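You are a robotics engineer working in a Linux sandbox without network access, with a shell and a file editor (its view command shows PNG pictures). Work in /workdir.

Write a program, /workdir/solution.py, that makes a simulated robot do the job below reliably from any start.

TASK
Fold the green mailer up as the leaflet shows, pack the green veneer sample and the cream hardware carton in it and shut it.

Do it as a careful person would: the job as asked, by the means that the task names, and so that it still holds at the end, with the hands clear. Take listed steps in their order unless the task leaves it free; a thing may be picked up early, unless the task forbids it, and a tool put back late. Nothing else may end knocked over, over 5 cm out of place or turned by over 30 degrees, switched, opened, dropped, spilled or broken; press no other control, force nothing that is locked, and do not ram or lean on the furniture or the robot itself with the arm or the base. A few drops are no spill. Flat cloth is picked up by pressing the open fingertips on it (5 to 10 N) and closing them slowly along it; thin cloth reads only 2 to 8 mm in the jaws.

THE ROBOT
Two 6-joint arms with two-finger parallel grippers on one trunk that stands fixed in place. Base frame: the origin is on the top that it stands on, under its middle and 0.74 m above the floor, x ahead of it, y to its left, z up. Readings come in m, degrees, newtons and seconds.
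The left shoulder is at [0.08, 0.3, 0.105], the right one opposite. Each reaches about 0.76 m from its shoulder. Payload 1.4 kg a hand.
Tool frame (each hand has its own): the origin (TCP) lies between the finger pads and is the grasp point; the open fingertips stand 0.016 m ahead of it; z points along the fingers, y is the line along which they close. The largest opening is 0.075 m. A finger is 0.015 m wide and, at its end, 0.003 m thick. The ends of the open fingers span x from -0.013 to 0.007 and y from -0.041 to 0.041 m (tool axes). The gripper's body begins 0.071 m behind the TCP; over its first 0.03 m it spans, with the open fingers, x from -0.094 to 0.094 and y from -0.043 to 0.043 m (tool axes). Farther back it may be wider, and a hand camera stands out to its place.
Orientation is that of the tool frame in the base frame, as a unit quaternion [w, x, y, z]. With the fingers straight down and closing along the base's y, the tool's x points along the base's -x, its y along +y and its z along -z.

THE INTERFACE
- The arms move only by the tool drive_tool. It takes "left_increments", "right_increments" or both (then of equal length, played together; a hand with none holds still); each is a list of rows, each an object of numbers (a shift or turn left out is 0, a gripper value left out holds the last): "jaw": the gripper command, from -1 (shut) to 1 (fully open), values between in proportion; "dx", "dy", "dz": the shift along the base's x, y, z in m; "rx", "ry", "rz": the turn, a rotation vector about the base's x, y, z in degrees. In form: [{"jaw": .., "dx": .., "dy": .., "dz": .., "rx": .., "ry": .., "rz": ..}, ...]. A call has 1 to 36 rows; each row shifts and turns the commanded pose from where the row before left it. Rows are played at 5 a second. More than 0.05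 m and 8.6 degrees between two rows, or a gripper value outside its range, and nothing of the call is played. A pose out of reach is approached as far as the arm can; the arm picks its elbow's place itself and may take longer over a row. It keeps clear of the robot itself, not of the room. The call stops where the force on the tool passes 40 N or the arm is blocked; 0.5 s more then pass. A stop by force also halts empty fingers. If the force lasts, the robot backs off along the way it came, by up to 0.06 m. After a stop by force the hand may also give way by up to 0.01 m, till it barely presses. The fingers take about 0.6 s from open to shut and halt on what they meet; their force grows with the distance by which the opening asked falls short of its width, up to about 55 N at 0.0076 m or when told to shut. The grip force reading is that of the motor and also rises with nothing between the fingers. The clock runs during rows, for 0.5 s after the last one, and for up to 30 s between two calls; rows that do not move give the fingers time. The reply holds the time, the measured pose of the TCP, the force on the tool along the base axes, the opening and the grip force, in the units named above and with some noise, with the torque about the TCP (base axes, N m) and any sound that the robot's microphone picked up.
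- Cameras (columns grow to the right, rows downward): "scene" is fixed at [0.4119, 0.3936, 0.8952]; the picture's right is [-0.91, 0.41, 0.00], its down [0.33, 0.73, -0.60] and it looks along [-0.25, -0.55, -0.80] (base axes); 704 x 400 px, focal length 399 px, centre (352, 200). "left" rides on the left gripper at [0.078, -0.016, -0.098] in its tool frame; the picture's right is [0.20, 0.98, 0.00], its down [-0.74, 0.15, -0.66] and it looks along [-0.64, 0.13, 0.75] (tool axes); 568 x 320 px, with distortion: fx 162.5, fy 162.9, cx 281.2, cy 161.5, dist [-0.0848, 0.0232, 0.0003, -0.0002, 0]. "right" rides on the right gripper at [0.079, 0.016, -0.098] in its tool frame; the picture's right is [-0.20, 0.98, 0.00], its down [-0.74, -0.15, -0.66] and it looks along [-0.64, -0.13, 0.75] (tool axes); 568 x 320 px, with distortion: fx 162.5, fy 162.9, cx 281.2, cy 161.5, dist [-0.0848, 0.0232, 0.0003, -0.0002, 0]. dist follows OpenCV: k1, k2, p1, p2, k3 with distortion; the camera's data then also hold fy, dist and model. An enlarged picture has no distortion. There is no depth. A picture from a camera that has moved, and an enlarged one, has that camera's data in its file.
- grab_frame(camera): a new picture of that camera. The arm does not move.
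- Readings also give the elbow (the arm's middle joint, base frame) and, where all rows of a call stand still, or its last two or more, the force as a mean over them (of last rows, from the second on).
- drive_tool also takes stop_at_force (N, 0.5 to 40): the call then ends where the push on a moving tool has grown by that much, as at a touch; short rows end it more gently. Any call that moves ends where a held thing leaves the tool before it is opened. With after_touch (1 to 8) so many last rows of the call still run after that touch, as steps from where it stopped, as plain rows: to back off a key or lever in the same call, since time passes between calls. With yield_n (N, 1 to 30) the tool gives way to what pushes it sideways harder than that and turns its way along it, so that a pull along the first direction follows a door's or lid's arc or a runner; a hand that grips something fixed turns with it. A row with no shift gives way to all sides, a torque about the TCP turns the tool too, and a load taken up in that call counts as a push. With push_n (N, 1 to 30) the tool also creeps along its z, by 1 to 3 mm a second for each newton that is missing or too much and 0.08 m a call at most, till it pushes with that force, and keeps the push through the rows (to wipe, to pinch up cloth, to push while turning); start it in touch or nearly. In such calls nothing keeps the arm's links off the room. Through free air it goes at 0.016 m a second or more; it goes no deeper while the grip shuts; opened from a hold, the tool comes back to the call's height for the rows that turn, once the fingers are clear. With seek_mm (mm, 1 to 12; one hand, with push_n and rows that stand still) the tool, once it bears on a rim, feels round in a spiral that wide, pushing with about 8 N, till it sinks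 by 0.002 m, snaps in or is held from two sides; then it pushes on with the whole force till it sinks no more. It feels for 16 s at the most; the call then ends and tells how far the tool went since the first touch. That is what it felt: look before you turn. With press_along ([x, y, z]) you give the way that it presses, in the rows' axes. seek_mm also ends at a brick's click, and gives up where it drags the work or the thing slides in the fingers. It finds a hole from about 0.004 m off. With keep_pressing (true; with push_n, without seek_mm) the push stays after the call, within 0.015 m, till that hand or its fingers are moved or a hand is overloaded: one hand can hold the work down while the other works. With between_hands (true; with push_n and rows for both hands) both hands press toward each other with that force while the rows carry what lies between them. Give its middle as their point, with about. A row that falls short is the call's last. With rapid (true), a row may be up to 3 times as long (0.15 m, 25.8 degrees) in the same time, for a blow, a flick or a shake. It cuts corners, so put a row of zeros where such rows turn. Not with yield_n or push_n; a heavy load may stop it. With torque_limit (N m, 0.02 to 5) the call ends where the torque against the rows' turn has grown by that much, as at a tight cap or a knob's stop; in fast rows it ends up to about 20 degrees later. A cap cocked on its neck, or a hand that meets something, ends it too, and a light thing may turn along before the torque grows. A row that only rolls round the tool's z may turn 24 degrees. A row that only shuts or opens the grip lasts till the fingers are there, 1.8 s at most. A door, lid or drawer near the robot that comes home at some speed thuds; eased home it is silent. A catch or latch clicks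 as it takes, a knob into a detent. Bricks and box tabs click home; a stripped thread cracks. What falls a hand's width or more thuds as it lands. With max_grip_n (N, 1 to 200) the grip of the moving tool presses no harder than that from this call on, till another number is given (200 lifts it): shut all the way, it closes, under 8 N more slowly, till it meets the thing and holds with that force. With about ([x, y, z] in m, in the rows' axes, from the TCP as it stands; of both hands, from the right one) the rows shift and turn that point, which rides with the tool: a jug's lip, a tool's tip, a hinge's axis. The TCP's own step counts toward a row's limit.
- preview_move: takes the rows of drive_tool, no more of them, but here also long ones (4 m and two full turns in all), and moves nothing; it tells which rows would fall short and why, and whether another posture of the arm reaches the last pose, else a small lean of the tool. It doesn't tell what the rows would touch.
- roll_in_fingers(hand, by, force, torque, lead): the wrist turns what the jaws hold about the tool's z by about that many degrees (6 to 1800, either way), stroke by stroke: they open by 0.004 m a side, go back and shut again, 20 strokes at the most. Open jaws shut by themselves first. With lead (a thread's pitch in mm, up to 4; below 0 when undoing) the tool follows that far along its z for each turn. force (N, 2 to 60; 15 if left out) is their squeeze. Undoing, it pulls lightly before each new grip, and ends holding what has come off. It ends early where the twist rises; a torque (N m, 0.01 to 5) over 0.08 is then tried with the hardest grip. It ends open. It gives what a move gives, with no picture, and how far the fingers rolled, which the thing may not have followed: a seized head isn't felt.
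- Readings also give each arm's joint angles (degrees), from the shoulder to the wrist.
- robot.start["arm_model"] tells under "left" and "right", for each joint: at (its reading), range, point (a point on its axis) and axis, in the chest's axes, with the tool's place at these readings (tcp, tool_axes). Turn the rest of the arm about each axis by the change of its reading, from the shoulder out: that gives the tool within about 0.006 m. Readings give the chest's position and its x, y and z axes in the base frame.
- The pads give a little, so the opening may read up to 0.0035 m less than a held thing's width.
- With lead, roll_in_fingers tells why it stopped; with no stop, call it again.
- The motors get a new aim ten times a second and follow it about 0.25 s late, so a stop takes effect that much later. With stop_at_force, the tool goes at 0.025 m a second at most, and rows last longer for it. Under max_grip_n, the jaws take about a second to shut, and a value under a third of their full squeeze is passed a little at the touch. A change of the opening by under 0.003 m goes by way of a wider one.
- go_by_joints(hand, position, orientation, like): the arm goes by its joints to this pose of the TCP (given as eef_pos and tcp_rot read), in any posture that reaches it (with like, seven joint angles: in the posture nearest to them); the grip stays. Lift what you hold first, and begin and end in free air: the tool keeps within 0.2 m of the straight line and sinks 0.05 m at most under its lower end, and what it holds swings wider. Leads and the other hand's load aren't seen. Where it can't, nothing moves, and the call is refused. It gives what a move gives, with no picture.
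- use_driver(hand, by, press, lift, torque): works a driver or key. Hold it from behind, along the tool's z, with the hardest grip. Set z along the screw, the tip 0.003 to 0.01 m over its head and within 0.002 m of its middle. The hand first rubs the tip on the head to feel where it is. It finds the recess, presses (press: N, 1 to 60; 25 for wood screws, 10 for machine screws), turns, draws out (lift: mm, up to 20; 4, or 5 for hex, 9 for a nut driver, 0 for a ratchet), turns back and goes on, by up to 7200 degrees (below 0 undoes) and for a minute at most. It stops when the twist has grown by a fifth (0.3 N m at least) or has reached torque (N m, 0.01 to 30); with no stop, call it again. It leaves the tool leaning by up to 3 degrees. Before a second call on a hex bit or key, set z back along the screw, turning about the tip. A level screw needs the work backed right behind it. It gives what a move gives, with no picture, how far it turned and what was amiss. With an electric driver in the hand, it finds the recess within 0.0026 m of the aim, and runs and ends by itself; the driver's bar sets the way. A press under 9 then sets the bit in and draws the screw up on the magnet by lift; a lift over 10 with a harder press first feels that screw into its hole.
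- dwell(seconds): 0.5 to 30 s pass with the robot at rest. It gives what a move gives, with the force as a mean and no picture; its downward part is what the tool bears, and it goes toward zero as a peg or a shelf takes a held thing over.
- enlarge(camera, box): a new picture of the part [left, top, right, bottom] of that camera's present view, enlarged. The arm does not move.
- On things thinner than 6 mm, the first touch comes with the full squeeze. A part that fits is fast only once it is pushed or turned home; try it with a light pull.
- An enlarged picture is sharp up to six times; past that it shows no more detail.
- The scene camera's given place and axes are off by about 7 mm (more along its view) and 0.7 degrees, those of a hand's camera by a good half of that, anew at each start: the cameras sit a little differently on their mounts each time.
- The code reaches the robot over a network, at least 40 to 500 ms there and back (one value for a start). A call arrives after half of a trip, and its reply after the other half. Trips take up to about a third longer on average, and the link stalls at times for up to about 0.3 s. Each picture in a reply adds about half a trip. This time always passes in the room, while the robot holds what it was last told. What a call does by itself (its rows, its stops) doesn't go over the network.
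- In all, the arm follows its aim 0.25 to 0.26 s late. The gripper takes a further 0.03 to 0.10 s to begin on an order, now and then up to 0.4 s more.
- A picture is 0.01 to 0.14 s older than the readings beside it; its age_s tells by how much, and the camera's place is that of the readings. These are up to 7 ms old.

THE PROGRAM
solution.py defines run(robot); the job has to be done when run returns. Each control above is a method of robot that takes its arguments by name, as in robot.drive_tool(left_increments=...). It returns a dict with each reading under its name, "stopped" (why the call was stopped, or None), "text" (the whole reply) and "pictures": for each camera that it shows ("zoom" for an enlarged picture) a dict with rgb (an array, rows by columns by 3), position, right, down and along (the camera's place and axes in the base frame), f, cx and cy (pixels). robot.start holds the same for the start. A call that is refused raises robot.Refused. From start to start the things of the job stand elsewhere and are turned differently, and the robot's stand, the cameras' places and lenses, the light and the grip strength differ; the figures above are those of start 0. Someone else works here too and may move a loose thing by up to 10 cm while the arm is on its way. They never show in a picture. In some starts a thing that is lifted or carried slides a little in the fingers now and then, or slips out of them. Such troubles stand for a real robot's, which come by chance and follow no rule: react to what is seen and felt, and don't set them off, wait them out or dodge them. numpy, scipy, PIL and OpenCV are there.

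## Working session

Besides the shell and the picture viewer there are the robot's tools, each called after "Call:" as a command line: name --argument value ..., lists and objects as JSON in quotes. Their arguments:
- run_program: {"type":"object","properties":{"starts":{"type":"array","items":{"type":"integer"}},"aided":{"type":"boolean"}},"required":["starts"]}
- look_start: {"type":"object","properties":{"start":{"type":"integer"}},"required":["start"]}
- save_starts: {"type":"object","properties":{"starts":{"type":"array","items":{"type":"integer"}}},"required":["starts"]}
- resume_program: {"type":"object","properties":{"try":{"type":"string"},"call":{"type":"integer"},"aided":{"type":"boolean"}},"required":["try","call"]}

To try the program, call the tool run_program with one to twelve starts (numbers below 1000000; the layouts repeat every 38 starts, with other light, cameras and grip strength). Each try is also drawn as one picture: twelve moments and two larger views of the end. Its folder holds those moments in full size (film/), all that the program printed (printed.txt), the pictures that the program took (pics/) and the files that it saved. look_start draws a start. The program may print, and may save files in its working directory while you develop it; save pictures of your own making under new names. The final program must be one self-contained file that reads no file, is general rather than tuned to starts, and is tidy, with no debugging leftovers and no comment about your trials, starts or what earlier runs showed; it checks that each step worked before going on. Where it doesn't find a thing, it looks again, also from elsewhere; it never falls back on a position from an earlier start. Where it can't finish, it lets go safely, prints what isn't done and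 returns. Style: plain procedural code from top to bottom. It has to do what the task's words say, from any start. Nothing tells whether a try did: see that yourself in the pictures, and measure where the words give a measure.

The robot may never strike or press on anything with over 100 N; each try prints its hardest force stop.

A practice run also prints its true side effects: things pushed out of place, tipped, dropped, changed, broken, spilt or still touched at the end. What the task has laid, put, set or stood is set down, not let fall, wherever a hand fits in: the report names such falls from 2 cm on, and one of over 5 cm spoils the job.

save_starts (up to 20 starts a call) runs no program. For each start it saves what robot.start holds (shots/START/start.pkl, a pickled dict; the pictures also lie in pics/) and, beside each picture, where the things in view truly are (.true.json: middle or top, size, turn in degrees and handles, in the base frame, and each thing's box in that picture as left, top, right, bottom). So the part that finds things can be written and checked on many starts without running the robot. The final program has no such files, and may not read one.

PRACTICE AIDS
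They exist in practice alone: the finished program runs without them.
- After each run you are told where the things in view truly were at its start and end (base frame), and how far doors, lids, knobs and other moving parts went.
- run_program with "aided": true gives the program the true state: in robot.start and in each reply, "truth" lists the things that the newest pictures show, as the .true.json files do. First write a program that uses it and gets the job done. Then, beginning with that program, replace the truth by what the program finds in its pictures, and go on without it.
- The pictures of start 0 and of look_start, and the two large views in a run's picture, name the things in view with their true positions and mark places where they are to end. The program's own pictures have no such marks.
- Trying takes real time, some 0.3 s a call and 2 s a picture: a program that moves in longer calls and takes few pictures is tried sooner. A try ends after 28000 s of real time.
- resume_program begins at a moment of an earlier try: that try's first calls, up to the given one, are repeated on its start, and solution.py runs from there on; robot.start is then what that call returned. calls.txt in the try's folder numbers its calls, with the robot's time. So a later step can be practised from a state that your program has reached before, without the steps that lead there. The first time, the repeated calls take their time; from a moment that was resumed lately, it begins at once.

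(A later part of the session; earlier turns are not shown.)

```bash
cd /workdir && cat src/8_steps.py
```

```text
# ---------------------------------------------------------------- holding and sliding the mailer

def held(wall, **options):
    """The holding hand's waypoint, for the pose at which it has the mailer."""
    return at_pose([front_hold(STATE['hold'], wall, **options)], STATE['held at'])[0]


def hold_wall(wall, **options):
    move(STATE['hold'][0], [held(wall, **options)], rest=1)
    STATE['box']['front'] = wall


def release(kept_upright=False):
    """Let go of the front wall; it springs back unless something keeps it upright."""
    if STATE['hold']:
        wall = 87 if kept_upright or STATE['locked'] else min(68, STATE['box']['front'])
        hold = STATE['hold']
        STATE.update(hold=None, grips={})
        STATE['box']['front'] = wall if wall > 80 else min(60, wall)
        away, astride, shut = at_pose(hold_path(hold, wall)[:3], STATE['held at'])
        move(hold[0], [shut, astride, astride, away])


def take_hold(hold):
    if hold != STATE['hold']:
        if STATE['hold']:
            release()
            rest(OTHER[hold[0]])
            look('front', hand=hold[0])
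        rest(OTHER[hold[0]])
        visit(hold[0], on_box(hold_path(hold, easy_wall())), rest=1, max_grip_n=200)
        if not 0.001 < opening(hold[0]) < 0.005:
            raise Trouble('the front wall is not in the jaws')
        STATE.update({'hold': hold, 'held at': box_pose(), 'grips': {hold[0]: 0.0008}})
        STATE['box']['front'] = easy_wall()


def bring(goal, last_hold=None):
    """Slide the mailer to the goal by its front wall, changing the hold where an arm runs out of room."""
    for _ in range(9):
        if (abs(wrapped(goal - box_pose())) < [0.008, 0.008, 3]).all():
            return
        hold, count, poses = next_stroke(goal, last_hold)
        wall = easy_wall()
        take_hold(hold)
        rest(OTHER[hold[0]])
        offset = STATE['held at'] - box_pose()
        move(hold[0], [held(wall)] + [at_pose([front_hold(hold, wall)], pose + offset)[0] for pose in poses[1:count]], rest=1)
        STATE.update({'held at': poses[count - 1] + offset, 'box': dict(lying_at(poses[count - 1], STATE['box']), front=wall)})
        look()
    raise Trouble('the mailer does not come to where it is needed')


def arrange(jobs, helps, **angles):
    """Lay the mailer where one of the jobs can be done, and give that job and the hold for it."""
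    job, hold, goal = best_place(jobs, helps, **angles)[:3]
    bring(goal, hold)
    return (*job, hold)


def side_of(name):
    return 1 if name[-1] == '+' else -1


def expect(side, **angles):
    """Note the angles that the panels on that side should now have."""
    STATE['box'].update({name.replace('_', ' ') + ('+' if side > 0 else '-'): angle for name, angle in angles.items()})


def jobs_for(ways, sides=(1, -1)):
    """The ways for the + side as jobs on the given sides, each for the hand that faces that side while the lid is away."""
    return [(hand, -SIDE[hand], mirrored(ways, -SIDE[hand])) for hand in SIDE if -SIDE[hand] in sides]


def drag(spot, start, goal):
    """Press a finger on the spot of a flat thing and slide that from the start to the goal."""
    poses = np.linspace(start, goal, 6)
    options = [(hand, step(spot, leaning(*lean, turn), 0, force=-5 * Z, pace=0.02))
               for lean in ((0, 0), (25, 0), (-25, 0), (0, 25), (0, -25)) for hand in SIDE for turn in range(0, 360, 30)]
    rooms = [room_at(hand, [press, backed_off(press, 0.04)], poses, 15 * press['R'][2, 2] ** 8).min() for hand, press in options]
    if max(rooms) <= 0:
        raise Trouble('no hand can slide it')
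    hand, press = options[np.argmax(rooms)]
    first, last = at_pose([press], start) + at_pose([press], goal)
    pull = press['force'] + 4.5 * unit(last['p'] - first['p'])
    rest(OTHER[hand])
    STATE['worker'] = hand
    visit(hand, [backed_off(first, 0.04), backed_off(first, 0.008), dict(first, pace=0.004), dict(first, force=pull), dict(last, force=pull),
                 last, backed_off(last, 0), backed_off(last, 0.04)])


# ---------------------------------------------------------------- the folds

def raise_front_wall(name):
    wall = STATE['box'][name]
    path = pinch_path(wall, 0.03) if wall < 35 else overfold_path(wall, 0.03)
    options = [(hand, mirrored(path, side)) for hand in SIDE for side in (1, -1)]
    shifts = lattice(*[np.arange(-12, 13) * 0.02 if wall < 5 else [0]] * 2, [0])
    poses = box_pose() + shifts
    clear = np.minimum(np.where(shifts.any(1), mailer_room(poses), 10), hold_room(poses).max(1) - 3)
    rooms = np.array([room_at(hand, ways, poses, np.minimum(clear, 10)) for hand, ways in options])
    k, i = np.unravel_index(np.where(rooms > 0, rooms - 4 * shifts.any(1) - 10 * np.linalg.norm(shifts, axis=1), -99).argmax(), rooms.shape)
    hand, ways = options[k]
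    if rooms[k, i] <= 0:
        raise Trouble('no hand reaches the front wall')
    if shifts[i].any():
        drag([0, 0.045, CARD], box_pose(), poses[i])
        return STATE['box'].update(zip(POSE, poses[i]))
    if hand != STATE['worker']:
        STATE['worker'] = hand
        rest(OTHER[hand])
        look(hand=hand)
    ways = on_box(ways)
    if wall < 35:
        visit(hand, ways, max_grip_n=22)
    else:
        visit(hand, ways[:5], max_grip_n=22)
        move(hand, ways[5:], max_grip_n=200)
    STATE['box'][name] = wall + 20 if wall < 35 else 65


def raise_back_wall(name):
    """One hand lifts the blank so that the other can take a wing; then it presses the bottom down while the other folds."""
    top, (hand, side, ways), hold, goal = back_wall_place()
    bring(goal, hold)
    take_hold(hold)
    beside, astride, shut, low = on_box(ways[:4])
    travel(hand, beside)
    for lift in (0.12, 0.145, 0.095, 0.17):
        move(hold[0], [held(52, lift=lift)], rest=3)
        move(hand, [astride, shut], rest=2, max_grip_n=200)
        if opening(hand) > 0.001:
            break
        move(hand, [astride, beside])
    else:
        return hold_wall(68)
    move_hands({hand: [low], hold[0]: [held(68)]})
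    STATE['box'].update({'front': 68, name: 18})
    expect(side, wing=22)
    release()
    press = on_box(press_path(hold, top > 100))
    visit(hold[0], press)
    move(hand, on_box(ways[4:]))
    move(hold[0], press[2::-1])
    STATE['box'][name] = 0.8 * top - 41
    STATE['worker'] = hand


def overfold_back_wall(name):
    hand, _, ways, hold = arrange(jobs_for(back_push_path(STATE['box'][name])), lambda hold, side: press_path(hold, True), back=114)
    release()
    press = on_box(press_path(hold, True))
    travel(hand, on_box(ways)[0])
    visit(hold[0], press)
    move(hand, on_box(ways[1:]))
    move(hold[0], press[2::-1])
    STATE['box'][name] = 52


def back_wall_place():
    """How far the back wall can be folded by its wing, and the job, the hold and the mailer's pose for that."""
    for top in (116, 97, 90, 84):
        with suppress(Trouble):
            return top, *best_place(jobs_for(wing_catch() + back_path(top)),
                                    lambda hold, side: [front_hold(hold, 52, 0.13)] + press_path(hold, top > 100))[:3]
    raise Trouble('there is no place where the back wall can be raised')


def fold_ear(name):
    hand, _, ways, hold = arrange(jobs_for(ear_path(name.split()[0]), [side_of(name)]), lambda hold, side: [front_hold(hold, 90, press=12)])
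    take_hold(hold)
    hold_wall(90, press=12)
    visit(hand, on_box(ways))
    STATE['box'][name] = 60


def raise_flap(name):
    """One hand lifts the blank so that the other gets under the side flap."""
    hand, _, ways, hold = arrange(jobs_for(flap_path(), [side_of(name)]),
                                  lambda hold, side: [front_hold(hold, 70, 0.075), front_hold(hold, 54, press=8)])
    take_hold(hold)
    ways = on_box(ways)
    visit(hand, ways[:2])
    hold_wall(70, lift=0.075)
    move(hand, ways[2:3])
    move_hands({hand: ways[3:4] * 3, hold[0]: [held(60, lift=0.025), held(54), held(54, press=8)]})
    move(hand, ways[4:])
    STATE['box'].update({'front': 55, name: 52})


def roll_first_wall(name):
    """While the rolling hand keeps the front wall upright, the other changes over to a back ear and rights the back wall."""
    def ear_ways(side):
        wall, ear = STATE['box']['back'], STATE['box']['back ear-' if side > 0 else 'back ear+'] + 3
        astride, loose = ear_hold(wall, ear, 0.03), ear_hold(86, 85, 0.016)
        return mirrored([backed_off(astride, 0.06), astride] + [ear_hold(wall, ear)] * 3 + [
            ear_hold(wall + 3, 85, press=8), ear_hold(89, 85, press=10), loose, loose, backed_off(loose, 0.06)], -side)
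    hand, side, ways, hold = arrange(jobs_for(roll_path(True, STATE['box'][name] - 5) + seat_path(), [side_of(name)]),
                                     lambda hold, side: hold_path(hold, 86)[:3:2] + ear_ways(side))
    take_hold(hold)
    hold_wall(68, press=8)
    visit(hand, on_box(ways[:5]), max_grip_n=200)
    hold_wall(89, press=10)
    move(hand, on_box(ways[5:7]))
    if lag(hand) > 0.015:
        raise Trouble('the side flap does not bend')
    release(kept_upright=True)
    expect(side, outer=90, top=35, inner=15, front_ear=90, back_ear=95)
    expect(-side, outer=35, front_ear=82)
    look(hand=hold[0])
    ear = on_box(ear_ways(side))
    visit(hold[0], ear[:5], rest=1, max_grip_n=200)
    if opening(hold[0]) < 0.001:
        raise Trouble('the back ear is not in the jaws')
    move(hold[0], ear[5:7], rest=1)
    if lag(hold[0]) > 0.014:
        raise Trouble('the back wall does not come upright')
    STATE['box']['back'] = 88
    expect(-side, outer=32, back_ear=82)
    lock_wall(name, hand, on_box(ways[7:-len(seat_path())]))
    move(hold[0], ear[7:])


def roll_second_wall(name):
    hand, _, ways, hold = arrange(jobs_for(roll_path(False, STATE['box'][name]) + seat_path(), [side_of(name)]), lambda hold, side: [front_hold(hold, 88, press=10)])
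    take_hold(hold)
    hold_wall(88, press=10)
    travel(hand, on_box(ways)[0])
    lock_wall(name, hand, on_box(ways[1:-len(seat_path())]))


def lock_wall(name, hand, ways):
    """Roll the inner wall down along the ways and press it home; its tabs click into their slots."""
    STATE['clicks'] = 0
    move(hand, ways[:-3], max_grip_n=200)
    if not 0.006 < opening(hand) < 0.014:
        raise Trouble('the side wall has not rolled over')
    move(hand, ways[-3:])
    expect(side_of(name), outer=90, top=90, inner=90, front_ear=90, back_ear=90)
    for _ in range(3):
        if STATE['clicks'] < 2:
            visit(hand, on_box(mirrored(seat_path(), side_of(name))))
    if STATE['clicks']:
        STATE['locked'].append(name)


def fold_wing(name):
    hand, _, ways, hold = arrange(jobs_for(wing_path(), [side_of(name)]), lambda hold, side: [front_hold(hold, 88, press=10)])
    take_hold(hold)
    hold_wall(88, press=10)
    visit(hand, on_box(ways[:-2]), max_grip_n=200)
    STATE['box'][name] = 91 if 0.004 < opening(hand) < 0.01 else 60
    move(hand, on_box(ways[-2:]))


def shut_lid(name):
    """One hand lays the lid over, creases the tuck flap and tucks it in, while the other backs the mailer."""
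    def backing(hold, side):
        return mirrored([backed_off(backer(), 0.06, unit(Y + 3 * Z)), backer()], -side)
    path = [way for way in crease_path() + tuck_path(52, 66) + shut_path() for _ in range(3)]
    hand, side, _, hold = arrange(jobs_for(lid_path() + path[::3]), backing, lid=88)
    release()
    look(hand=hand)
    rest(hold[0])
    visit(hand, on_box(mirrored(lid_path(), side)))
    STATE['box'][name] = 88
    look(hand=hold[0])
    visit(hold[0], on_box(backing(hold, side)))
    move(hand, [backed_off(STATE['way'][hand], 0.01, Z)] + on_box(mirrored([backed_off(crease_path()[0], 0.015, Z)], side)))
    move_hands({hand: on_box(mirrored(path, side)), hold[0]: on_box(mirrored([backer(way['force'][1]) for way in path], -side))})
    move(hold[0], on_box(backing(hold, side)[:1]))
    STATE['box']['tuck'] = 90
```

```bash
cd /workdir && sed -i "s/    if l\[0\]=='>'/    if not l: continue\n        if l[0]=='>'/" lt && sed -i 's/^    \(    if not l: continue\)/    \1/' lt && sed -n 10,16p lt && ./lt 65 2; cat src/1_arm.py src/3_move.py
```

```text
else:
    o=[]
    for l in L:
        if not l: continue
        if l[0]=='>': w=l.split(); o.append(w[0][1:]+''.join(p[:2] for p in w[1].split('_'))+(w[2][0]+w[-1][-1] if w[2:] else ''))
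        elif l.startswith('TROUBLE'): o.append(' '.join(l.split()[:-1])[6:50].upper())
        elif l[0]=='!' and 'held thing' not in l: o.append(l[:60])
2: #118rabawa #152ovbawa #175foeaf+ #184foeab+ #190foeaf- #207foeab- #218raflo- #232raflo+ #252rofiwao+ ! 283 stopped in row 18 (right hand): the force on the tool  E#285 A MOVE WAS CUT SHORT #293rofiwao+ E#305 THE SIDE FLAP DOES NOT BEND #313rofiwao+ E#321 THE SIDE FLAP DOES NOT BEND #329rofiwao+ E#337 THE SIDE FLAP DOES NOT BEND Traceback (most recent END#345 t780 real1099 
"""Fold the green mailer, pack the veneer sample and the hardware carton in it and shut it.

Lengths are in metres and angles in degrees. The mailer's own axes are u (along the front wall),
v (toward the lid) and z; a name that ends in + or - is the panel on that side of u.
"""
import re
from contextlib import suppress
from itertools import product

import cv2
import numpy as np
from scipy.spatial.transform import Rotation

X, Y, Z = np.eye(3)
SIDE = {'left': 1.0, 'right': -1.0}
OTHER = {'left': 'right', 'right': 'left'}
STATE = {}


class Trouble(Exception):
    """A step could not be done."""


# ---------------------------------------------------------------- the arms

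JOINT_LOW = np.array([-148, -88, 24, -88, 2, -118.])
JOINT_HIGH = np.array([173, 118, 175, 88, 178, 118.])
MOTOR_GIVE = np.degrees(1 / np.array([80, 80, 80, 10, 10, 10.]))    # degrees per N m
LINK_GIVE = np.array([0.06, 0.06, 0.04, 0.58, 0.7, 0.7])            # the same, unseen by the motors
TIP = np.array([-0.001, 0, 0.015])
OPEN = 0.075
# An arm's errors: six joint offsets, the camera's shift and turn, the foot's shift and tilt.
ERROR_GUESS = np.r_[np.zeros(16), -1.0]
ERROR_SPREAD = np.r_[1.2, 0.8, 0.8, 2.5, 2.5, 2.5, [0.004] * 3, [0.35] * 3, 0.012, 0.004, 0.003, 0.4, 0.6]


def sin(deg):
    return np.sin(np.radians(deg))


def cos(deg):
    return np.cos(np.radians(deg))


def unit(v):
    return v / np.linalg.norm(v, axis=-1, keepdims=True)


def rot(axis, deg):
    K = np.cross(np.eye(3), unit(np.asarray(axis, float)))
    deg = np.asarray(deg, float)[..., None, None]
    return np.eye(3) + sin(deg) * K + (1 - cos(deg)) * (K @ K)


def turn_of(vector):
    return Rotation.from_rotvec(vector, degrees=True).as_matrix()


def turn_between(R0, R1):
    return Rotation.from_matrix(R1 @ np.swapaxes(R0, -1, -2)).as_rotvec(degrees=True)


def put(points, poses):
    """Points in a thing's own axes, at each of the poses (x, y, yaw)."""
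    x, y, yaw = np.moveaxis(np.asarray(poses, float), -1, 0)[..., None]
    u, v, z = points.T
    return np.stack([x + u * cos(yaw) - v * sin(yaw), y + u * sin(yaw) + v * cos(yaw), z + 0 * x], -1)


def lattice(*ranges):
    return np.stack(np.meshgrid(*ranges, indexing='ij'), -1).reshape(-1, len(ranges))


def foot_of(hand):
    return np.array([0.06, 0.3 * SIDE[hand], 0.105])


def forward(hand, q):
    """The TCP's place and axes, and each joint's place and axis, for one or many postures."""
    s, q = SIDE[hand], np.moveaxis(np.asarray(q, float), -1, 0)
    swing = rot(Z, -s * q[0])
    pitch = swing @ rot(Y, q[1] + q[2] + q[3] - 180)
    lean = pitch @ rot(X, s * (q[4] - 90))
    R = lean @ rot(Z, s * q[5]) * [-1, 1, -1]
    shoulder = foot_of(hand) + swing @ [0.02, 0, 0]
    elbow = shoulder + swing @ rot(Y, q[1]) @ [0, 0, 0.264]
    wrist = elbow + swing @ rot(Y, q[1] + q[2] - 90) @ [0.245, 0, 0.06]
    knuckle = wrist + pitch @ [0, 0, -0.074]
    places = np.stack([shoulder - swing @ [0.02, 0, 0], shoulder, elbow, wrist, knuckle, knuckle], -2)
    axes = np.stack([-s * swing @ Z, swing @ Y, swing @ Y, swing @ Y, s * pitch @ X, s * lean @ Z], -2)
    return knuckle + R @ [0.044, 0, 0.1663], R, places, axes


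def inverse(hand, p, R):
    """The joint angles for a pose of the TCP; out of reach, the elbow's falls below its range."""
    s = SIDE[hand]
    w = p - R @ [0.044, 0, 0.1663] - foot_of(hand)
    swing = np.arctan2(w[..., 1], w[..., 0])
    M = rot(Z, -np.degrees(swing)) @ R * [-1, 1, -1]
    pitch = np.arctan2(M[..., 0, 2], M[..., 2, 2])
    lean = np.arcsin(np.clip(-M[..., 1, 2], -1, 1))
    roll = np.arctan2(M[..., 1, 0], M[..., 1, 1])
    r = np.hypot(w[..., 0], w[..., 1]) - 0.02 + 0.074 * np.sin(pitch)
    z = w[..., 2] + 0.074 * np.cos(pitch)
    upper, fore = 0.264, np.hypot(0.245, 0.06)
    c = (r * r + z * z - upper ** 2 - fore ** 2) / (2 * upper * fore)
    bend = np.arccos(np.clip(c, -1, 1))
    shoulder = np.arctan2(r, z) - np.arctan2(fore * np.sin(bend), upper + fore * np.cos(bend))
    elbow = bend + np.arctan2(0.06, 0.245)
    return np.degrees(np.stack([-s * swing, shoulder, elbow - np.maximum(c - 1, 0),
                                pitch - shoulder - elbow + np.pi, np.pi / 2 + s * lean, s * roll], -1))


def joint_room(q):
    return np.minimum(q - JOINT_LOW, JOINT_HIGH - q).min(-1)


def joint_torques(places, axes, point, force):
    return (np.cross(point[..., None, :] - places, force[..., None, :]) * axes).sum(-1)


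def sag(hand, q):
    """How far the arm's weight bends each joint beyond its reading."""
    p, R, places, axes = forward(hand, q)
    loads = ((1.4, places[..., 1:3, :].mean(-2)), (1.0, places[..., 2:4, :].mean(-2)),
             (0.45, places[..., 4, :] + 0.04 * SIDE[hand] * axes[..., 4, :]),
             (0.4, p + R @ [-0.044, 0, -0.16]), (0.7, p + R @ [-0.035, 0, -0.09]))
    return LINK_GIVE * sum(joint_torques(places, axes, middle, -9.8 * mass * Z) * (np.arange(6) <= link + 1)
                           for link, (mass, middle) in enumerate(loads))


def true_forward(hand, q):
    """Like forward, from the joints' readings to where the arm really is."""
    error, foot = STATE['error'][hand], foot_of(hand)
    tilt, shift = turn_of([*error[15:], 0]), foot + error[12:15]
    p, R, places, axes = forward(hand, q + error[:6] + sag(hand, q))
    return (p - foot) @ tilt.T + shift, tilt @ R, (places - foot) @ tilt.T + shift, axes @ tilt.T


def true_inverse(hand, p, R):
    error, foot = STATE['error'][hand], foot_of(hand)
    tilt = turn_of([*error[15:], 0])
    q = inverse(hand, (p - foot - error[12:15]) @ tilt + foot, tilt.T @ R) - error[:6]
    return q - sag(hand, q)


def read_pose(hand):
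    w, *xyz = STATE['reading'][hand + '_tcp_rot']
    return np.array(STATE['reading'][hand + '_eef_pos'], float), Rotation.from_quat([*xyz, w]).as_matrix()


def joints(hand):
    return inverse(hand, *read_pose(hand))


def opening(hand):
    return STATE['reading'][hand + '_width']


def with_radii(middles, radii):
    return np.concatenate([middles, np.broadcast_to(np.array(radii)[:, None], middles.shape[:-1] + (1,))], -1)


def tool_balls(hand, p, R, width):
    """Balls (x, y, z, radius) that cover the two fingers (4 each), the gripper's body and its camera."""
    w, s = width / 2 + 0.003, SIDE[hand]
    finger = np.array([[-0.002, w, 0.009, 0.007], [-0.011, w, -0.010, 0.018],
                       [-0.02, w, -0.04, 0.027], [-0.068, w, -0.05, 0.027]])
    tool = np.vstack([finger, finger * [1, -1, 1, 1],
                      [[-0.025, 0, -0.085, 0.048], [-0.06, 0, -0.085, 0.048], [-0.044, 0, -0.13, 0.04],
                       [-0.044, 0, -0.166, 0.045], [0.015, 0, -0.13, 0.02], [0.05, -0.01 * s, -0.122, 0.02],
                       [0.083, -0.016 * s, -0.106, 0.024]]])
    return with_radii(p[..., None, :] + tool[:, :3] @ np.swapaxes(R, -1, -2), tool[:, 3])


def arm_balls(hand, q, width):
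    """Balls that cover the hand (the first 15), the upper arm (6) and the forearm."""
    p, R, places, axes = true_forward(hand, q)
    shoulder, elbow, wrist, knuckle = (places[..., j, :] for j in (1, 2, 3, 4))
    bend = elbow + 0.057 * (wrist - elbow) + 0.231 * np.cross(wrist - elbow, axes[..., 2, :])
    links = [shoulder + (elbow - shoulder) * t for t in np.linspace(0, 1, 6)]
    links += [bend + (wrist - bend) * t for t in np.linspace(0.2, 1, 5)] + [knuckle + 0.065 * SIDE[hand] * axes[..., 4, :]]
    radii = [0.065] + [0.045] * 4 + [0.058] + [0.045] * 5 + [0.048]
    return np.concatenate([tool_balls(hand, p, R, width), with_radii(np.stack(links, -2), radii)], -2)


# ---------------------------------------------------------------- moving

def tool_axes(along, camera_side):
    """The tool's axes from the way its fingers point and the side that its camera is on."""
    z = unit(np.asarray(along, float))
    x = unit(camera_side - z * (z @ camera_side))
    return np.column_stack([x, np.cross(z, x), z])


def leaning(to_u, to_v, camera):
    """The axes of a tool that points down, its camera at that heading, with its body leant over."""
    return turn_of([-to_v, to_u, 0]) @ tool_axes(-Z, rot(Z, camera)[:, 0])


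def step(point, R, width, finger=0, force=(0, 0, 0), pace=0.03):
    """A waypoint with the fingertips' middle, or the tip of finger 1 or -1, at the point, pressing with the force."""
    at = TIP + finger * width / 2 * Y
    return dict(p=np.asarray(point, float) - R @ at, R=R, width=width, at=at, force=np.asarray(force, float), pace=pace)


def backed_off(way, distance, direction=None):
    """The waypoint drawn back along the fingers, or moved in the given direction, without its force."""
    direction = -way['R'][:, 2] if direction is None else direction
    return dict(way, p=way['p'] + distance * direction, force=np.zeros(3))


def placed(ways, R, t):
    return [dict(way, p=t + R @ way['p'], R=R @ way['R'], force=R @ way['force']) for way in ways]


def box_pose():
    return np.array([STATE['box'][key] for key in POSE])


def at_pose(ways, pose):
    return placed(ways, rot(Z, pose[2]), np.array([*pose[:2], 0]))


def on_box(ways):
    return at_pose(ways, box_pose())


def mirrored(ways, side):
    """The waypoints for the mailer's + side, turned into those for the given side."""
    M = np.array([side, 1, 1.])
    return [dict(way, p=way['p'] * M, R=M[:, None] * way['R'] * [1, side, 1], at=way['at'] * [1, side, 1],
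                 force=way['force'] * M) for way in ways]


def between(a, b, share):
    way = {key: a[key] + (b[key] - a[key]) * share for key in ('p', 'width', 'at', 'force', 'pace')}
    return dict(way, R=turn_of(turn_between(a['R'], b['R']) * share) @ a['R'])


def pressing(hand, q, at, force):
    """The joint commands that make the force: the soft joints are aimed past their places."""
    p, R, places, axes = true_forward(hand, q)
    return q + (MOTOR_GIVE + LINK_GIVE) * joint_torques(places, axes, p + (R @ at[..., None])[..., 0], force)


def postures(hand, ways):
    p, R, at, force = (np.array([way[key] for way in ways]) for key in ('p', 'R', 'at', 'force'))
    return pressing(hand, true_inverse(hand, p, R), at, force)


def way_at(hand, q, width=OPEN):
    p, R = true_forward(hand, q)[:2]
    return step(p + R @ TIP, R, width)


def lag(hand):
    """How far the fingertips have stayed behind their waypoint."""
    p, R = true_forward(hand, joints(hand))[:2]
    return np.linalg.norm(p - STATE['way'][hand]['p'] + (R - STATE['way'][hand]['R']) @ TIP)


def take_pose(hand):
    """Take the pose where the hand stands as the one last commanded."""
    STATE['command'][hand] = joints(hand)
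    STATE['way'][hand] = way_at(hand, joints(hand), opening(hand))


def settle(hand):
    """Command the hand's pose outright, so that the next shifts start from a known pose."""
    p, R = forward(hand, STATE['command'][hand])[:2]
    x, y, z, w = Rotation.from_matrix(R).as_quat()
    STATE['reading'] = STATE['robot'].go_by_joints(hand=hand, position=p.tolist(), orientation=[w, x, y, z],
                                                   like=np.insert(STATE['command'][hand], 2, 0).tolist())


def stand_still():
    STATE['grips'] = {}
    for hand in SIDE:
        take_pose(hand)
        settle(hand)


def rows_for(hand, q, widths):
    p, R = forward(hand, np.vstack([STATE['command'][hand], q]))[:2]
    numbers = np.c_[np.diff(p, axis=0), turn_between(R[:-1], R[1:]), np.clip(np.array(widths) / OPEN * 2 - 1, -1, 1)]
    return [dict(zip(('dx', 'dy', 'dz', 'rx', 'ry', 'rz', 'jaw'), row)) for row in numbers.tolist()]


def play(tracks, **options):
    """Send each hand's postures and openings, one a row. Card that gives way in the jaws does not end the move."""
    for hand, (q, widths) in tracks.items():
        if joint_room(q[-1]) < 0 or joint_room(q).min() < min(0, joint_room(STATE['command'][hand])) - 0.5:
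            raise Trouble('the %s arm cannot reach a pose' % hand)
    done, count = 0, len(q)
    while done < count:
        rows = {hand + '_increments': rows_for(hand, q[done:done + 36], widths[done:done + 36]) for hand, (q, widths) in tracks.items()}
        reply = STATE['reading'] = STATE['robot'].drive_tool(**rows, **options)
        STATE['clicks'] += reply['text'].count('click')
        gave_way = re.search(r'row (\d+).*held thing left', reply['stopped'] or '')
        slipped = any(opening(hand) < least for hand, least in STATE['grips'].items())
        if slipped or reply['stopped'] and not gave_way or 'out of reach' in reply['text']:
            stand_still()
            raise Trouble('the load has slipped out of the jaws' if slipped else 'a move was cut short')
        done = min(count, done + (int(gave_way[1]) if gave_way else 36))
        for hand, (q, widths) in tracks.items():
            STATE['command'][hand] = q[done - 1]
        if gave_way:
            for hand in SIDE:
                settle(hand)


def move_hands(paths, rest=0, **options):
    """Take the hands through their waypoints together, on straight lines."""
    fine = {hand: [STATE['way'][hand]] for hand in paths}
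    for goals in zip(*paths.values()):
        legs = [(hand, fine[hand][-1], goal) for hand, goal in zip(paths, goals)]
        count = max(max(np.linalg.norm(b['p'] - a['p']), np.linalg.norm(turn_between(a['R'], b['R'])) / 250,
                        abs(b['width'] - a['width'])) / b['pace'] + np.linalg.norm(b['force'] - a['force']) / 5
                    for _, a, b in legs)
        for hand, a, b in legs:
            fine[hand] += [between(a, b, share) for share in np.linspace(0, 1, int(count + 0.99) + 1)[1:-1]] + [b]
    fine = {hand: ways[1:] + ways[-1:] * rest for hand, ways in fine.items()}
    play({hand: (postures(hand, ways), [way['width'] for way in ways]) for hand, ways in fine.items()}, **options)
    for hand, ways in fine.items():
        STATE['way'][hand] = ways[-1]


def move(hand, ways, rest=0, **options):
    move_hands({hand: ways}, rest, **options)


def route(hand, goal, width, gap=0.02):
    """Postures that lead through free air to the goal, or None."""
    start, other = STATE['command'][hand], arm_balls(OTHER[hand], joints(OTHER[hand]), OPEN)

    def gaps(q):
        return arm_gaps(hand, q, width, STATE['box'], other)
    first, last = np.minimum(gaps(np.array([start, goal])) - 0.002, gap)

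    def free(q):
        away = [abs(q - end).max(-1, keepdims=True) * 0.0006 for end in (start, goal)]
        return (gaps(q) > np.minimum(gap, np.minimum(first + away[0], last + away[1]))).all((0, -1))
    if free(np.linspace(start, goal, 50)):
        return [start, goal]
    rng = np.random.default_rng(0)
    for spread in (10, 15, 20, 25, 30, 40, 50):
        ends = np.linspace(start, goal, 9)[rng.integers(0, 4, (150, 2)) + [0, 5]]
        bends = np.clip(ends + spread * (rng.normal(size=(150, 1, 6)) + 0.5 * rng.normal(size=ends.shape)),
                        JOINT_LOW + 4, JOINT_HIGH - 4)
        tries = np.concatenate([0 * bends[:, :1] + start, bends, 0 * bends[:, :1] + goal], 1)
        for count in (2, 7):
            tries = tries[free(np.linspace(tries[:, :-1], tries[:, 1:], count)).all(1)]
        for corners in tries[np.argsort(abs(np.diff(tries, axis=1)).max(2).sum(1))]:
            if free(np.linspace(corners[:-1], corners[1:], 40)).all():
                return list(corners)
    return None


def travel(hand, way):
    """Go through free air to the waypoint."""
    goal = postures(hand, [way])[0]
    corners = route(hand, goal, way['width']) or route(hand, goal, way['width'], 0.007)
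    if corners is None:
        raise Trouble('the %s arm finds no free way' % hand)
    q = np.vstack([np.linspace(a, b, 100) for a, b in zip(corners, corners[1:])])
    p, R = forward(hand, q)[:2]
    effort = np.max([np.linalg.norm(np.diff(p, axis=0), axis=1) / 0.04, abs(np.diff(q, axis=0)).max(1) / 9,
                     np.linalg.norm(turn_between(R[:-1], R[1:]), axis=1) / 8], 0)
    effort = np.r_[0, np.cumsum(effort)]
    marks = np.linspace(0, effort[-1], int(effort[-1]) + 2)[1:]
    q = np.column_stack([np.interp(marks, effort, column) for column in q.T])
    play({hand: (q, np.where(marks < marks[-1] / 3, min(way['width'], STATE['way'][hand]['width']), way['width']))})
    STATE['way'][hand] = way


def visit(hand, ways, **options):
    travel(hand, ways[0])
    move(hand, ways[1:], **options)


def let_go(hand):
    """Open the fingers a little and draw them back."""
    take_pose(hand)
    way = dict(STATE['way'][hand], width=min(OPEN, opening(hand) + 0.02))
    for distance in (0.07, 0.04, 0.02, 0):
        away = backed_off(way, distance, unit(Z - 2 * way['R'][:, 2]))
        if joint_room(postures(hand, [away])[0]) > 0:
            return move(hand, [way, way, away])
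```

```bash
cd /workdir && ./lt 65 2 252-295; sed -n 1,140p src/5_folds.py; ls runs/065_start2 runs/065_start2/pics | tail -30
```

```text
l#252 r 0.83 M32,12,-70 e0,0,0; >#252 roll_first_wall outer+; plan r10(32,5,-72) -1 125; .254 br493 l[0 4 0]F[0 0 0]w2 F=68 o+=38 o-=39; l#257 r 0.75 M32,4,-74 e2,-1,0; .258 re466 l[0 1 -5]F[-1 0 -2]w40 F=63; l#262 l 0.86 M32,4,-74 e-2,2,0; .264 ta476 l[3 0 2]F[0 -1 -1]w2 F=68; .265 ro646 l[2 -2 0]F[1 -1 8]w2; .267 ro647 r[-3 2 3]F[2 2 -1]w75 o+=89 t+=4 fe+=89 be+=89; .268 ro648 l[1 -2 0]F[1 -2 10]w2 F=89 o-=24 fe-=80; .269 ro649 r[0 -2 0]F[2 -1 5]w65 t+=24 i+=28 be+=93; .270 re466 l[0 -3 -3]F[1 0 -1]w40 F=85 o-=29 fe-=74; l#273 l 0.83 M32,4,-74 e-1,1,0 ~i+15; .275 ro657 l[1 0 1]F[0 0 2]w2 be-=68; .276 ro660 l[2 -3 -2]F[-1 -1 14]w2 be+=90 be-=85; .278 lo680 r[4 -8 -2]F[-1 -2 0]w8 F=82 t+=70 i+=110 fe-=70 be-=83; .279 lo683 r[1 0 -3]F[-1 2 1]w30 o+=66 t+=44 i+=60 fe+=77 be+=87 w+=23 o-=36 fe-=60; .281 lo687 r[-1 0 -3]F[1 -1 -1]w30 F=60 B=89 o+=50 t+=40 i+=65 fe+=65 o-=31; ! 283 stopped in row 18 (right hand): the force on the tool passed its limit at 40 N; TROUBLE#285 a move was cut short move_hands>play; state F=65 t+=43 fe+=69 o-=21 be-=78; .289 le518 l[-2 0 -2]F[1 1 0]w22 i+=62 be+=64 o-=34 be-=58; .290 le518 r[0 0 -3]F[0 -1 0]w35 o+=46 i+=58 fe+=63 be+=60; l#293 l 0.79 M34,4,-63 e-1,-1,0 B=57 ~t+90 ~i+90 ~fe+90 ~be+90 ~fe-82 ~be-82; >#293 roll_first_wall outer+; plan r10(32,5,-72) -1 125
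# ---------------------------------------------------------------- the hands' paths, in the mailer's axes

def tipped(angle):
    """The axes of a tool whose jaws close along v, its fingers tipped by the angle toward the front wall's edge."""
    return tool_axes(-Y * sin(angle) - Z * cos(angle), X)


def pinch_path(wall, u):
    """One finger presses beside the front wall's hinge, the other nips its edge, and the hand tips over and back."""
    reach = 0.0608 * cos(wall)
    outer, wide = -np.sign(tipped(0)[1, 1]), min(OPEN, reach + 0.014)
    beside = np.array([u, -0.0615 - reach, 0])
    heel = beside + wide * Y + CARD * Z
    ways = [step(beside + 0.06 * Z, tipped(-6), wide, outer),
            step(beside + 0.008 * Z, tipped(-6), wide, outer, pace=0.02),
            step(beside, tipped(-6), wide, outer, -4 * Z, pace=0.004),
            step((beside + heel) / 2, tipped(-3.5), wide, 0, -16 * Z)]
    for share in (0.25, 0.5, 0.75, 1, 1):
        width = wide - share * 0.005
        way = step(heel - Y * width / 2 * (1 - 0.6 * share) - 0.001 * Z, tipped(share - 3.5), width, -0.6 * share * outer, -18 * Z)
        ways.append(dict(way, width=wide - 0.016 * share))
    for angle, press in [(a, 18) for a in np.r_[0, np.linspace(4, 55, 8)]] + [(55, 6), (12, 5)]:
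        way = step(heel + 0.003 * sin(angle) * Z, tipped(angle), wide - 0.005 - 0.003 * sin(angle), -outer, -press * Z, 0.016)
        ways.append(dict(way, width=wide - 0.022))
    return ways + [step(heel + 0.004 * Z, tipped(5), OPEN, -outer), step(heel + 0.07 * Z, tipped(0), OPEN, -outer)]


def overfold_path(wall, u):
    """The closing jaws stand the half raised front wall up, and the hand bends it on past upright."""
    hinge, inner, wide = np.array([u, -0.0565, CARD / 2]), np.sign(tipped(0)[1, 1]), min(OPEN, 0.0608 * cos(wall) + 0.018)
    heel = hinge + [0, 0.004, CARD / 2]
    ways = [step(heel + height * Z, tipped(0), wide, inner) for height in (0.07, 0.008)]
    ways += [step(heel, tipped(0), width, inner, -12 * Z, 0.005) for width in [wide] + [0.003] * 4]
    ways += [step(hinge - 0.009 * tipped(angle)[:, 2], tipped(angle), 0, 0, -4 * Z, 0.02) for angle in (0, 46, 46)]
    ways += [step(hinge + 0.011 * Z, tipped(-6), width, pace=0.02) for width in (0, 0.04, 0.04, 0.04)]
    return ways + [backed_off(ways[-1], 0.07)]


def grip(u, v, heading, side, width=0):
    """The fingertips either side of the flat card at (u, v), pointing along the heading, the camera to one side."""
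    along = rot(Z, heading)[:, 0]
    return step([u, v, CARD / 2], tool_axes(along, side * np.cross(Z, along)), width, pace=0.02)


def on_panel(way, name, **angles):
    return placed([way], *panel_frames(dict(FLAT, **angles))[name])[0]


def front_hold(hold, wall, lift=0, width=0, press=0):
    """The grip on the front wall. A hold is the hand, the side that it comes from and its fingers' heading."""
    _, side, heading = hold
    u = 0.04 if heading < 130 else 0.025
    way = backed_off(on_panel(grip(u, -0.08, heading, -1, width), 'front', front=wall), lift, Z)
    return mirrored([dict(way, force=-press * Z, at=(PANELS['front']['hinge'] + u * X - way['p']) @ way['R'])], side)[0]


def hold_path(hold, wall):
    astride = front_hold(hold, wall, width=0.04)
    return [backed_off(astride, 0.075), astride] + [front_hold(hold, wall)] * 3


def press_path(hold, far_forward):
    """Shut fingers come down on the bottom, from over the front wall; far forward, they leave room for the back wall to lean in."""
    u, v, heading, lean, force = (0.06, -0.023, 110, 60, 16) if far_forward else (0.03, 0.005, hold[2] - 10, 68, 12)
    R = on_panel(grip(0, 0, heading, 1 if far_forward and hold[2] != 125 else -1), 'front', front=lean)['R']
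    press = mirrored([step([u, v, CARD + 0.002], R, 0, 0, -force * Z, 0.01)], hold[1])[0]
    return [dict(backed_off(press, 0.09, Z), pace=0.03), dict(backed_off(press, 0.018, Z), pace=0.02), backed_off(press, 0.002, Z), press, press]


def wing_catch():
    """The open jaws come in from the side and take the + wing of the lifted blank, then sink with it."""
    catch = backed_off(on_panel(grip(0.105, 0.16, 197, 1, OPEN), 'wing+', **{'wing+': 28}), 0.038, Z)
    return [backed_off(catch, 0.065, X), catch, dict(catch, width=0),
            on_panel(grip(0.105, 0.17, 197, 1), 'wing+', back=18, **{'wing+': 25})]


def back_path(top):
    """With the + wing loose between the jaws, the hand raises the back wall to the top angle and lets it come back half way."""
    R = grip(0, 0, 197, 1)['R']
    stages = (20, 25, 0), (45, 20, 1.5), (0.76 * top, 14, 2.5), (top, 8, 3.5), (top, 8, 3.5), (0.75 * top, 8, 0), (0.48 * top, 8, 0)
    ways = [on_panel(step([0.1, 0.173, 0], R, 0.03, -np.sign(R[2, 1]), push * Z, 0.02), 'wing+', back=wall, **{'wing+': wing})
            for wall, wing, push in stages]
    return ways + [backed_off(ways[-1], 0.055)]


def back_push_path(wall):
    """Shut fingers go under the tuck flap's + edge and push the half raised back wall past upright."""
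    ways = [step([0.055, 0.0565 + 0.18 * cos(a), 0.18 * sin(a)], rot(X, 20) @ leaning(45, 0, 180), 0, 0,
                 (a > wall) * np.array([0, -sin(a), cos(a)]), 0.02) for a in np.r_[np.linspace(max(wall - 20, 6), 121, 6), 121, 95, 70, 46]]
    return [backed_off(ways[0], 0.06, X)] + ways + [backed_off(ways[-1], 0.06, X)]


def sweep(tips, first, last, force):
    """Shut fingers go behind a + flap and push it round through the tips (u, v, z, flap's angle), leaning as they go."""
    tips, first, last = np.array(tips, float), np.array(first), np.array(last)
    ways = [step(tip[:3] / 1000, leaning(*first + (last - first) * tip[3] / tips[-1, 3]), 0, 0,
                 force * (tip[3] > 0) * np.array([-sin(tip[3]), -np.sign(tips[0, 1]) * cos(tip[3]), 0]), 0.02) for tip in tips]
    return [backed_off(ways[0], 0.04)] + ways + [ways[-1], backed_off(ways[4], 0), backed_off(ways[3], 0.012, X), backed_off(ways[3], 0.06)]


def ear_path(wall):
    if wall == 'front':
        return sweep([(128, -79, 38, 0), (131, -65, 38, 0), (131, -47, 38, 30), (121, -30, 38, 60), (103, -21, 38, 90),
                      (87, -20, 38, 120)], (17, 9, 7), (38, -17, -3), 1.5)
    return sweep([(128, 98, 16, 0), (131, 82, 16, 0), (132, 58, 24, 30), (124, 40, 30, 60), (103, 31, 35, 90),
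                  (82, 32, 36, 120)], (41, 6, -112), (56, -22, -129), 1.5)


def wing_path():
    """A stroke at the + wing's edge breaks its crease; a second one brings it round, and the jaws nip it flat on the lid."""
    def tip(u, v, z, push=(0, 0, 0), width=0):
        return step(np.array([u, v, z]) / 1000, leaning(50, 22 * (z <= 120), 0), width / 1000, 1, push, 0.02)
    first = [tip(150, 84, 120), tip(128, 78, 110), tip(128, 54, 110)] + [tip(119, 20, 110, (-1.5, -3, 0))] * 2
    second = [tip(155, 35, 120), tip(140, 84, 120), tip(117, 80, 116), tip(114, 35, 116, (-1.3, -2.7, 0)), tip(101, 22, 124, (-2.7, -1.3, 0))]
    nip = [tip(102, 24, 128, -2 * X, 54), tip(80, 26, 130, -3 * X, 52), tip(63, 33, 132, -2 * X, 42)] + [tip(65, 56, 132)] * 3
    return first + second + nip + [tip(65, 40, 132, width=34), tip(130, 40, 132, width=34)]


def ear_hold(wall, ear, width=0, press=0):
    """The grip on the back wall's + ear."""
    way = on_panel(grip(0.124, 0.09, -147, 1, width), 'back ear+', **{'back': wall, 'back ear+': ear})
    return dict(way, force=-press * Z, at=(PANELS['back']['hinge'] + 0.09 * X - way['p']) @ way['R'])


def under_flap(tip, lean, push=(0, 0, 0)):
    return step(np.array(tip) / 1000, leaning(lean, 0, -175), 0, 0, push, 0.02)


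def span(first, second, lean, push=(0, 0, 0), pace=0.015):
    """The fingertips at two points (in mm), the first one pushing, with the hand leant away from its camera."""
    first, second = np.array([first, second]) / 1000
    y = unit(first - second)
    return step(first, rot(y, lean) @ tool_axes(y * y[2] - Z, np.cross(Z, y)), np.linalg.norm(first - second), 1, push, pace)


def flap_path():
    """The fingers go under the + side flap of the lifted blank and push it past upright."""
    return [under_flap(*numbers) for numbers in (
        ((245, -32, 70), 35), ((242, -32, 20), 35), ((202, -32, 20), 37), ((190, -25, 42), 45), ((163, -15, 68), 48, (-0.7, 0, 0.7)),
        ((134, -8, 82), 45, (-1.2, 0, 0.5)), ((107, -8, 72), 45, (-1.5, 0, 0)), ((80, -8, 58), 45, (-2, 0, 0)),
316_zoom.json
316_zoom.png
330_zoom.json
330_zoom.png
336_left.json
336_left.png
337_zoom.json
337_zoom.png
344_right.json
344_right.png
345_zoom.json
345_zoom.png
351_zoom.json
351_zoom.png
357_left.json
357_left.png
358_zoom.json
358_zoom.png
368_zoom.json
368_zoom.png
374_left.json
374_left.png
375_zoom.json
375_zoom.png
385_zoom.json
385_zoom.png
391_left.json
391_left.png
392_zoom.json
392_zoom.png
```

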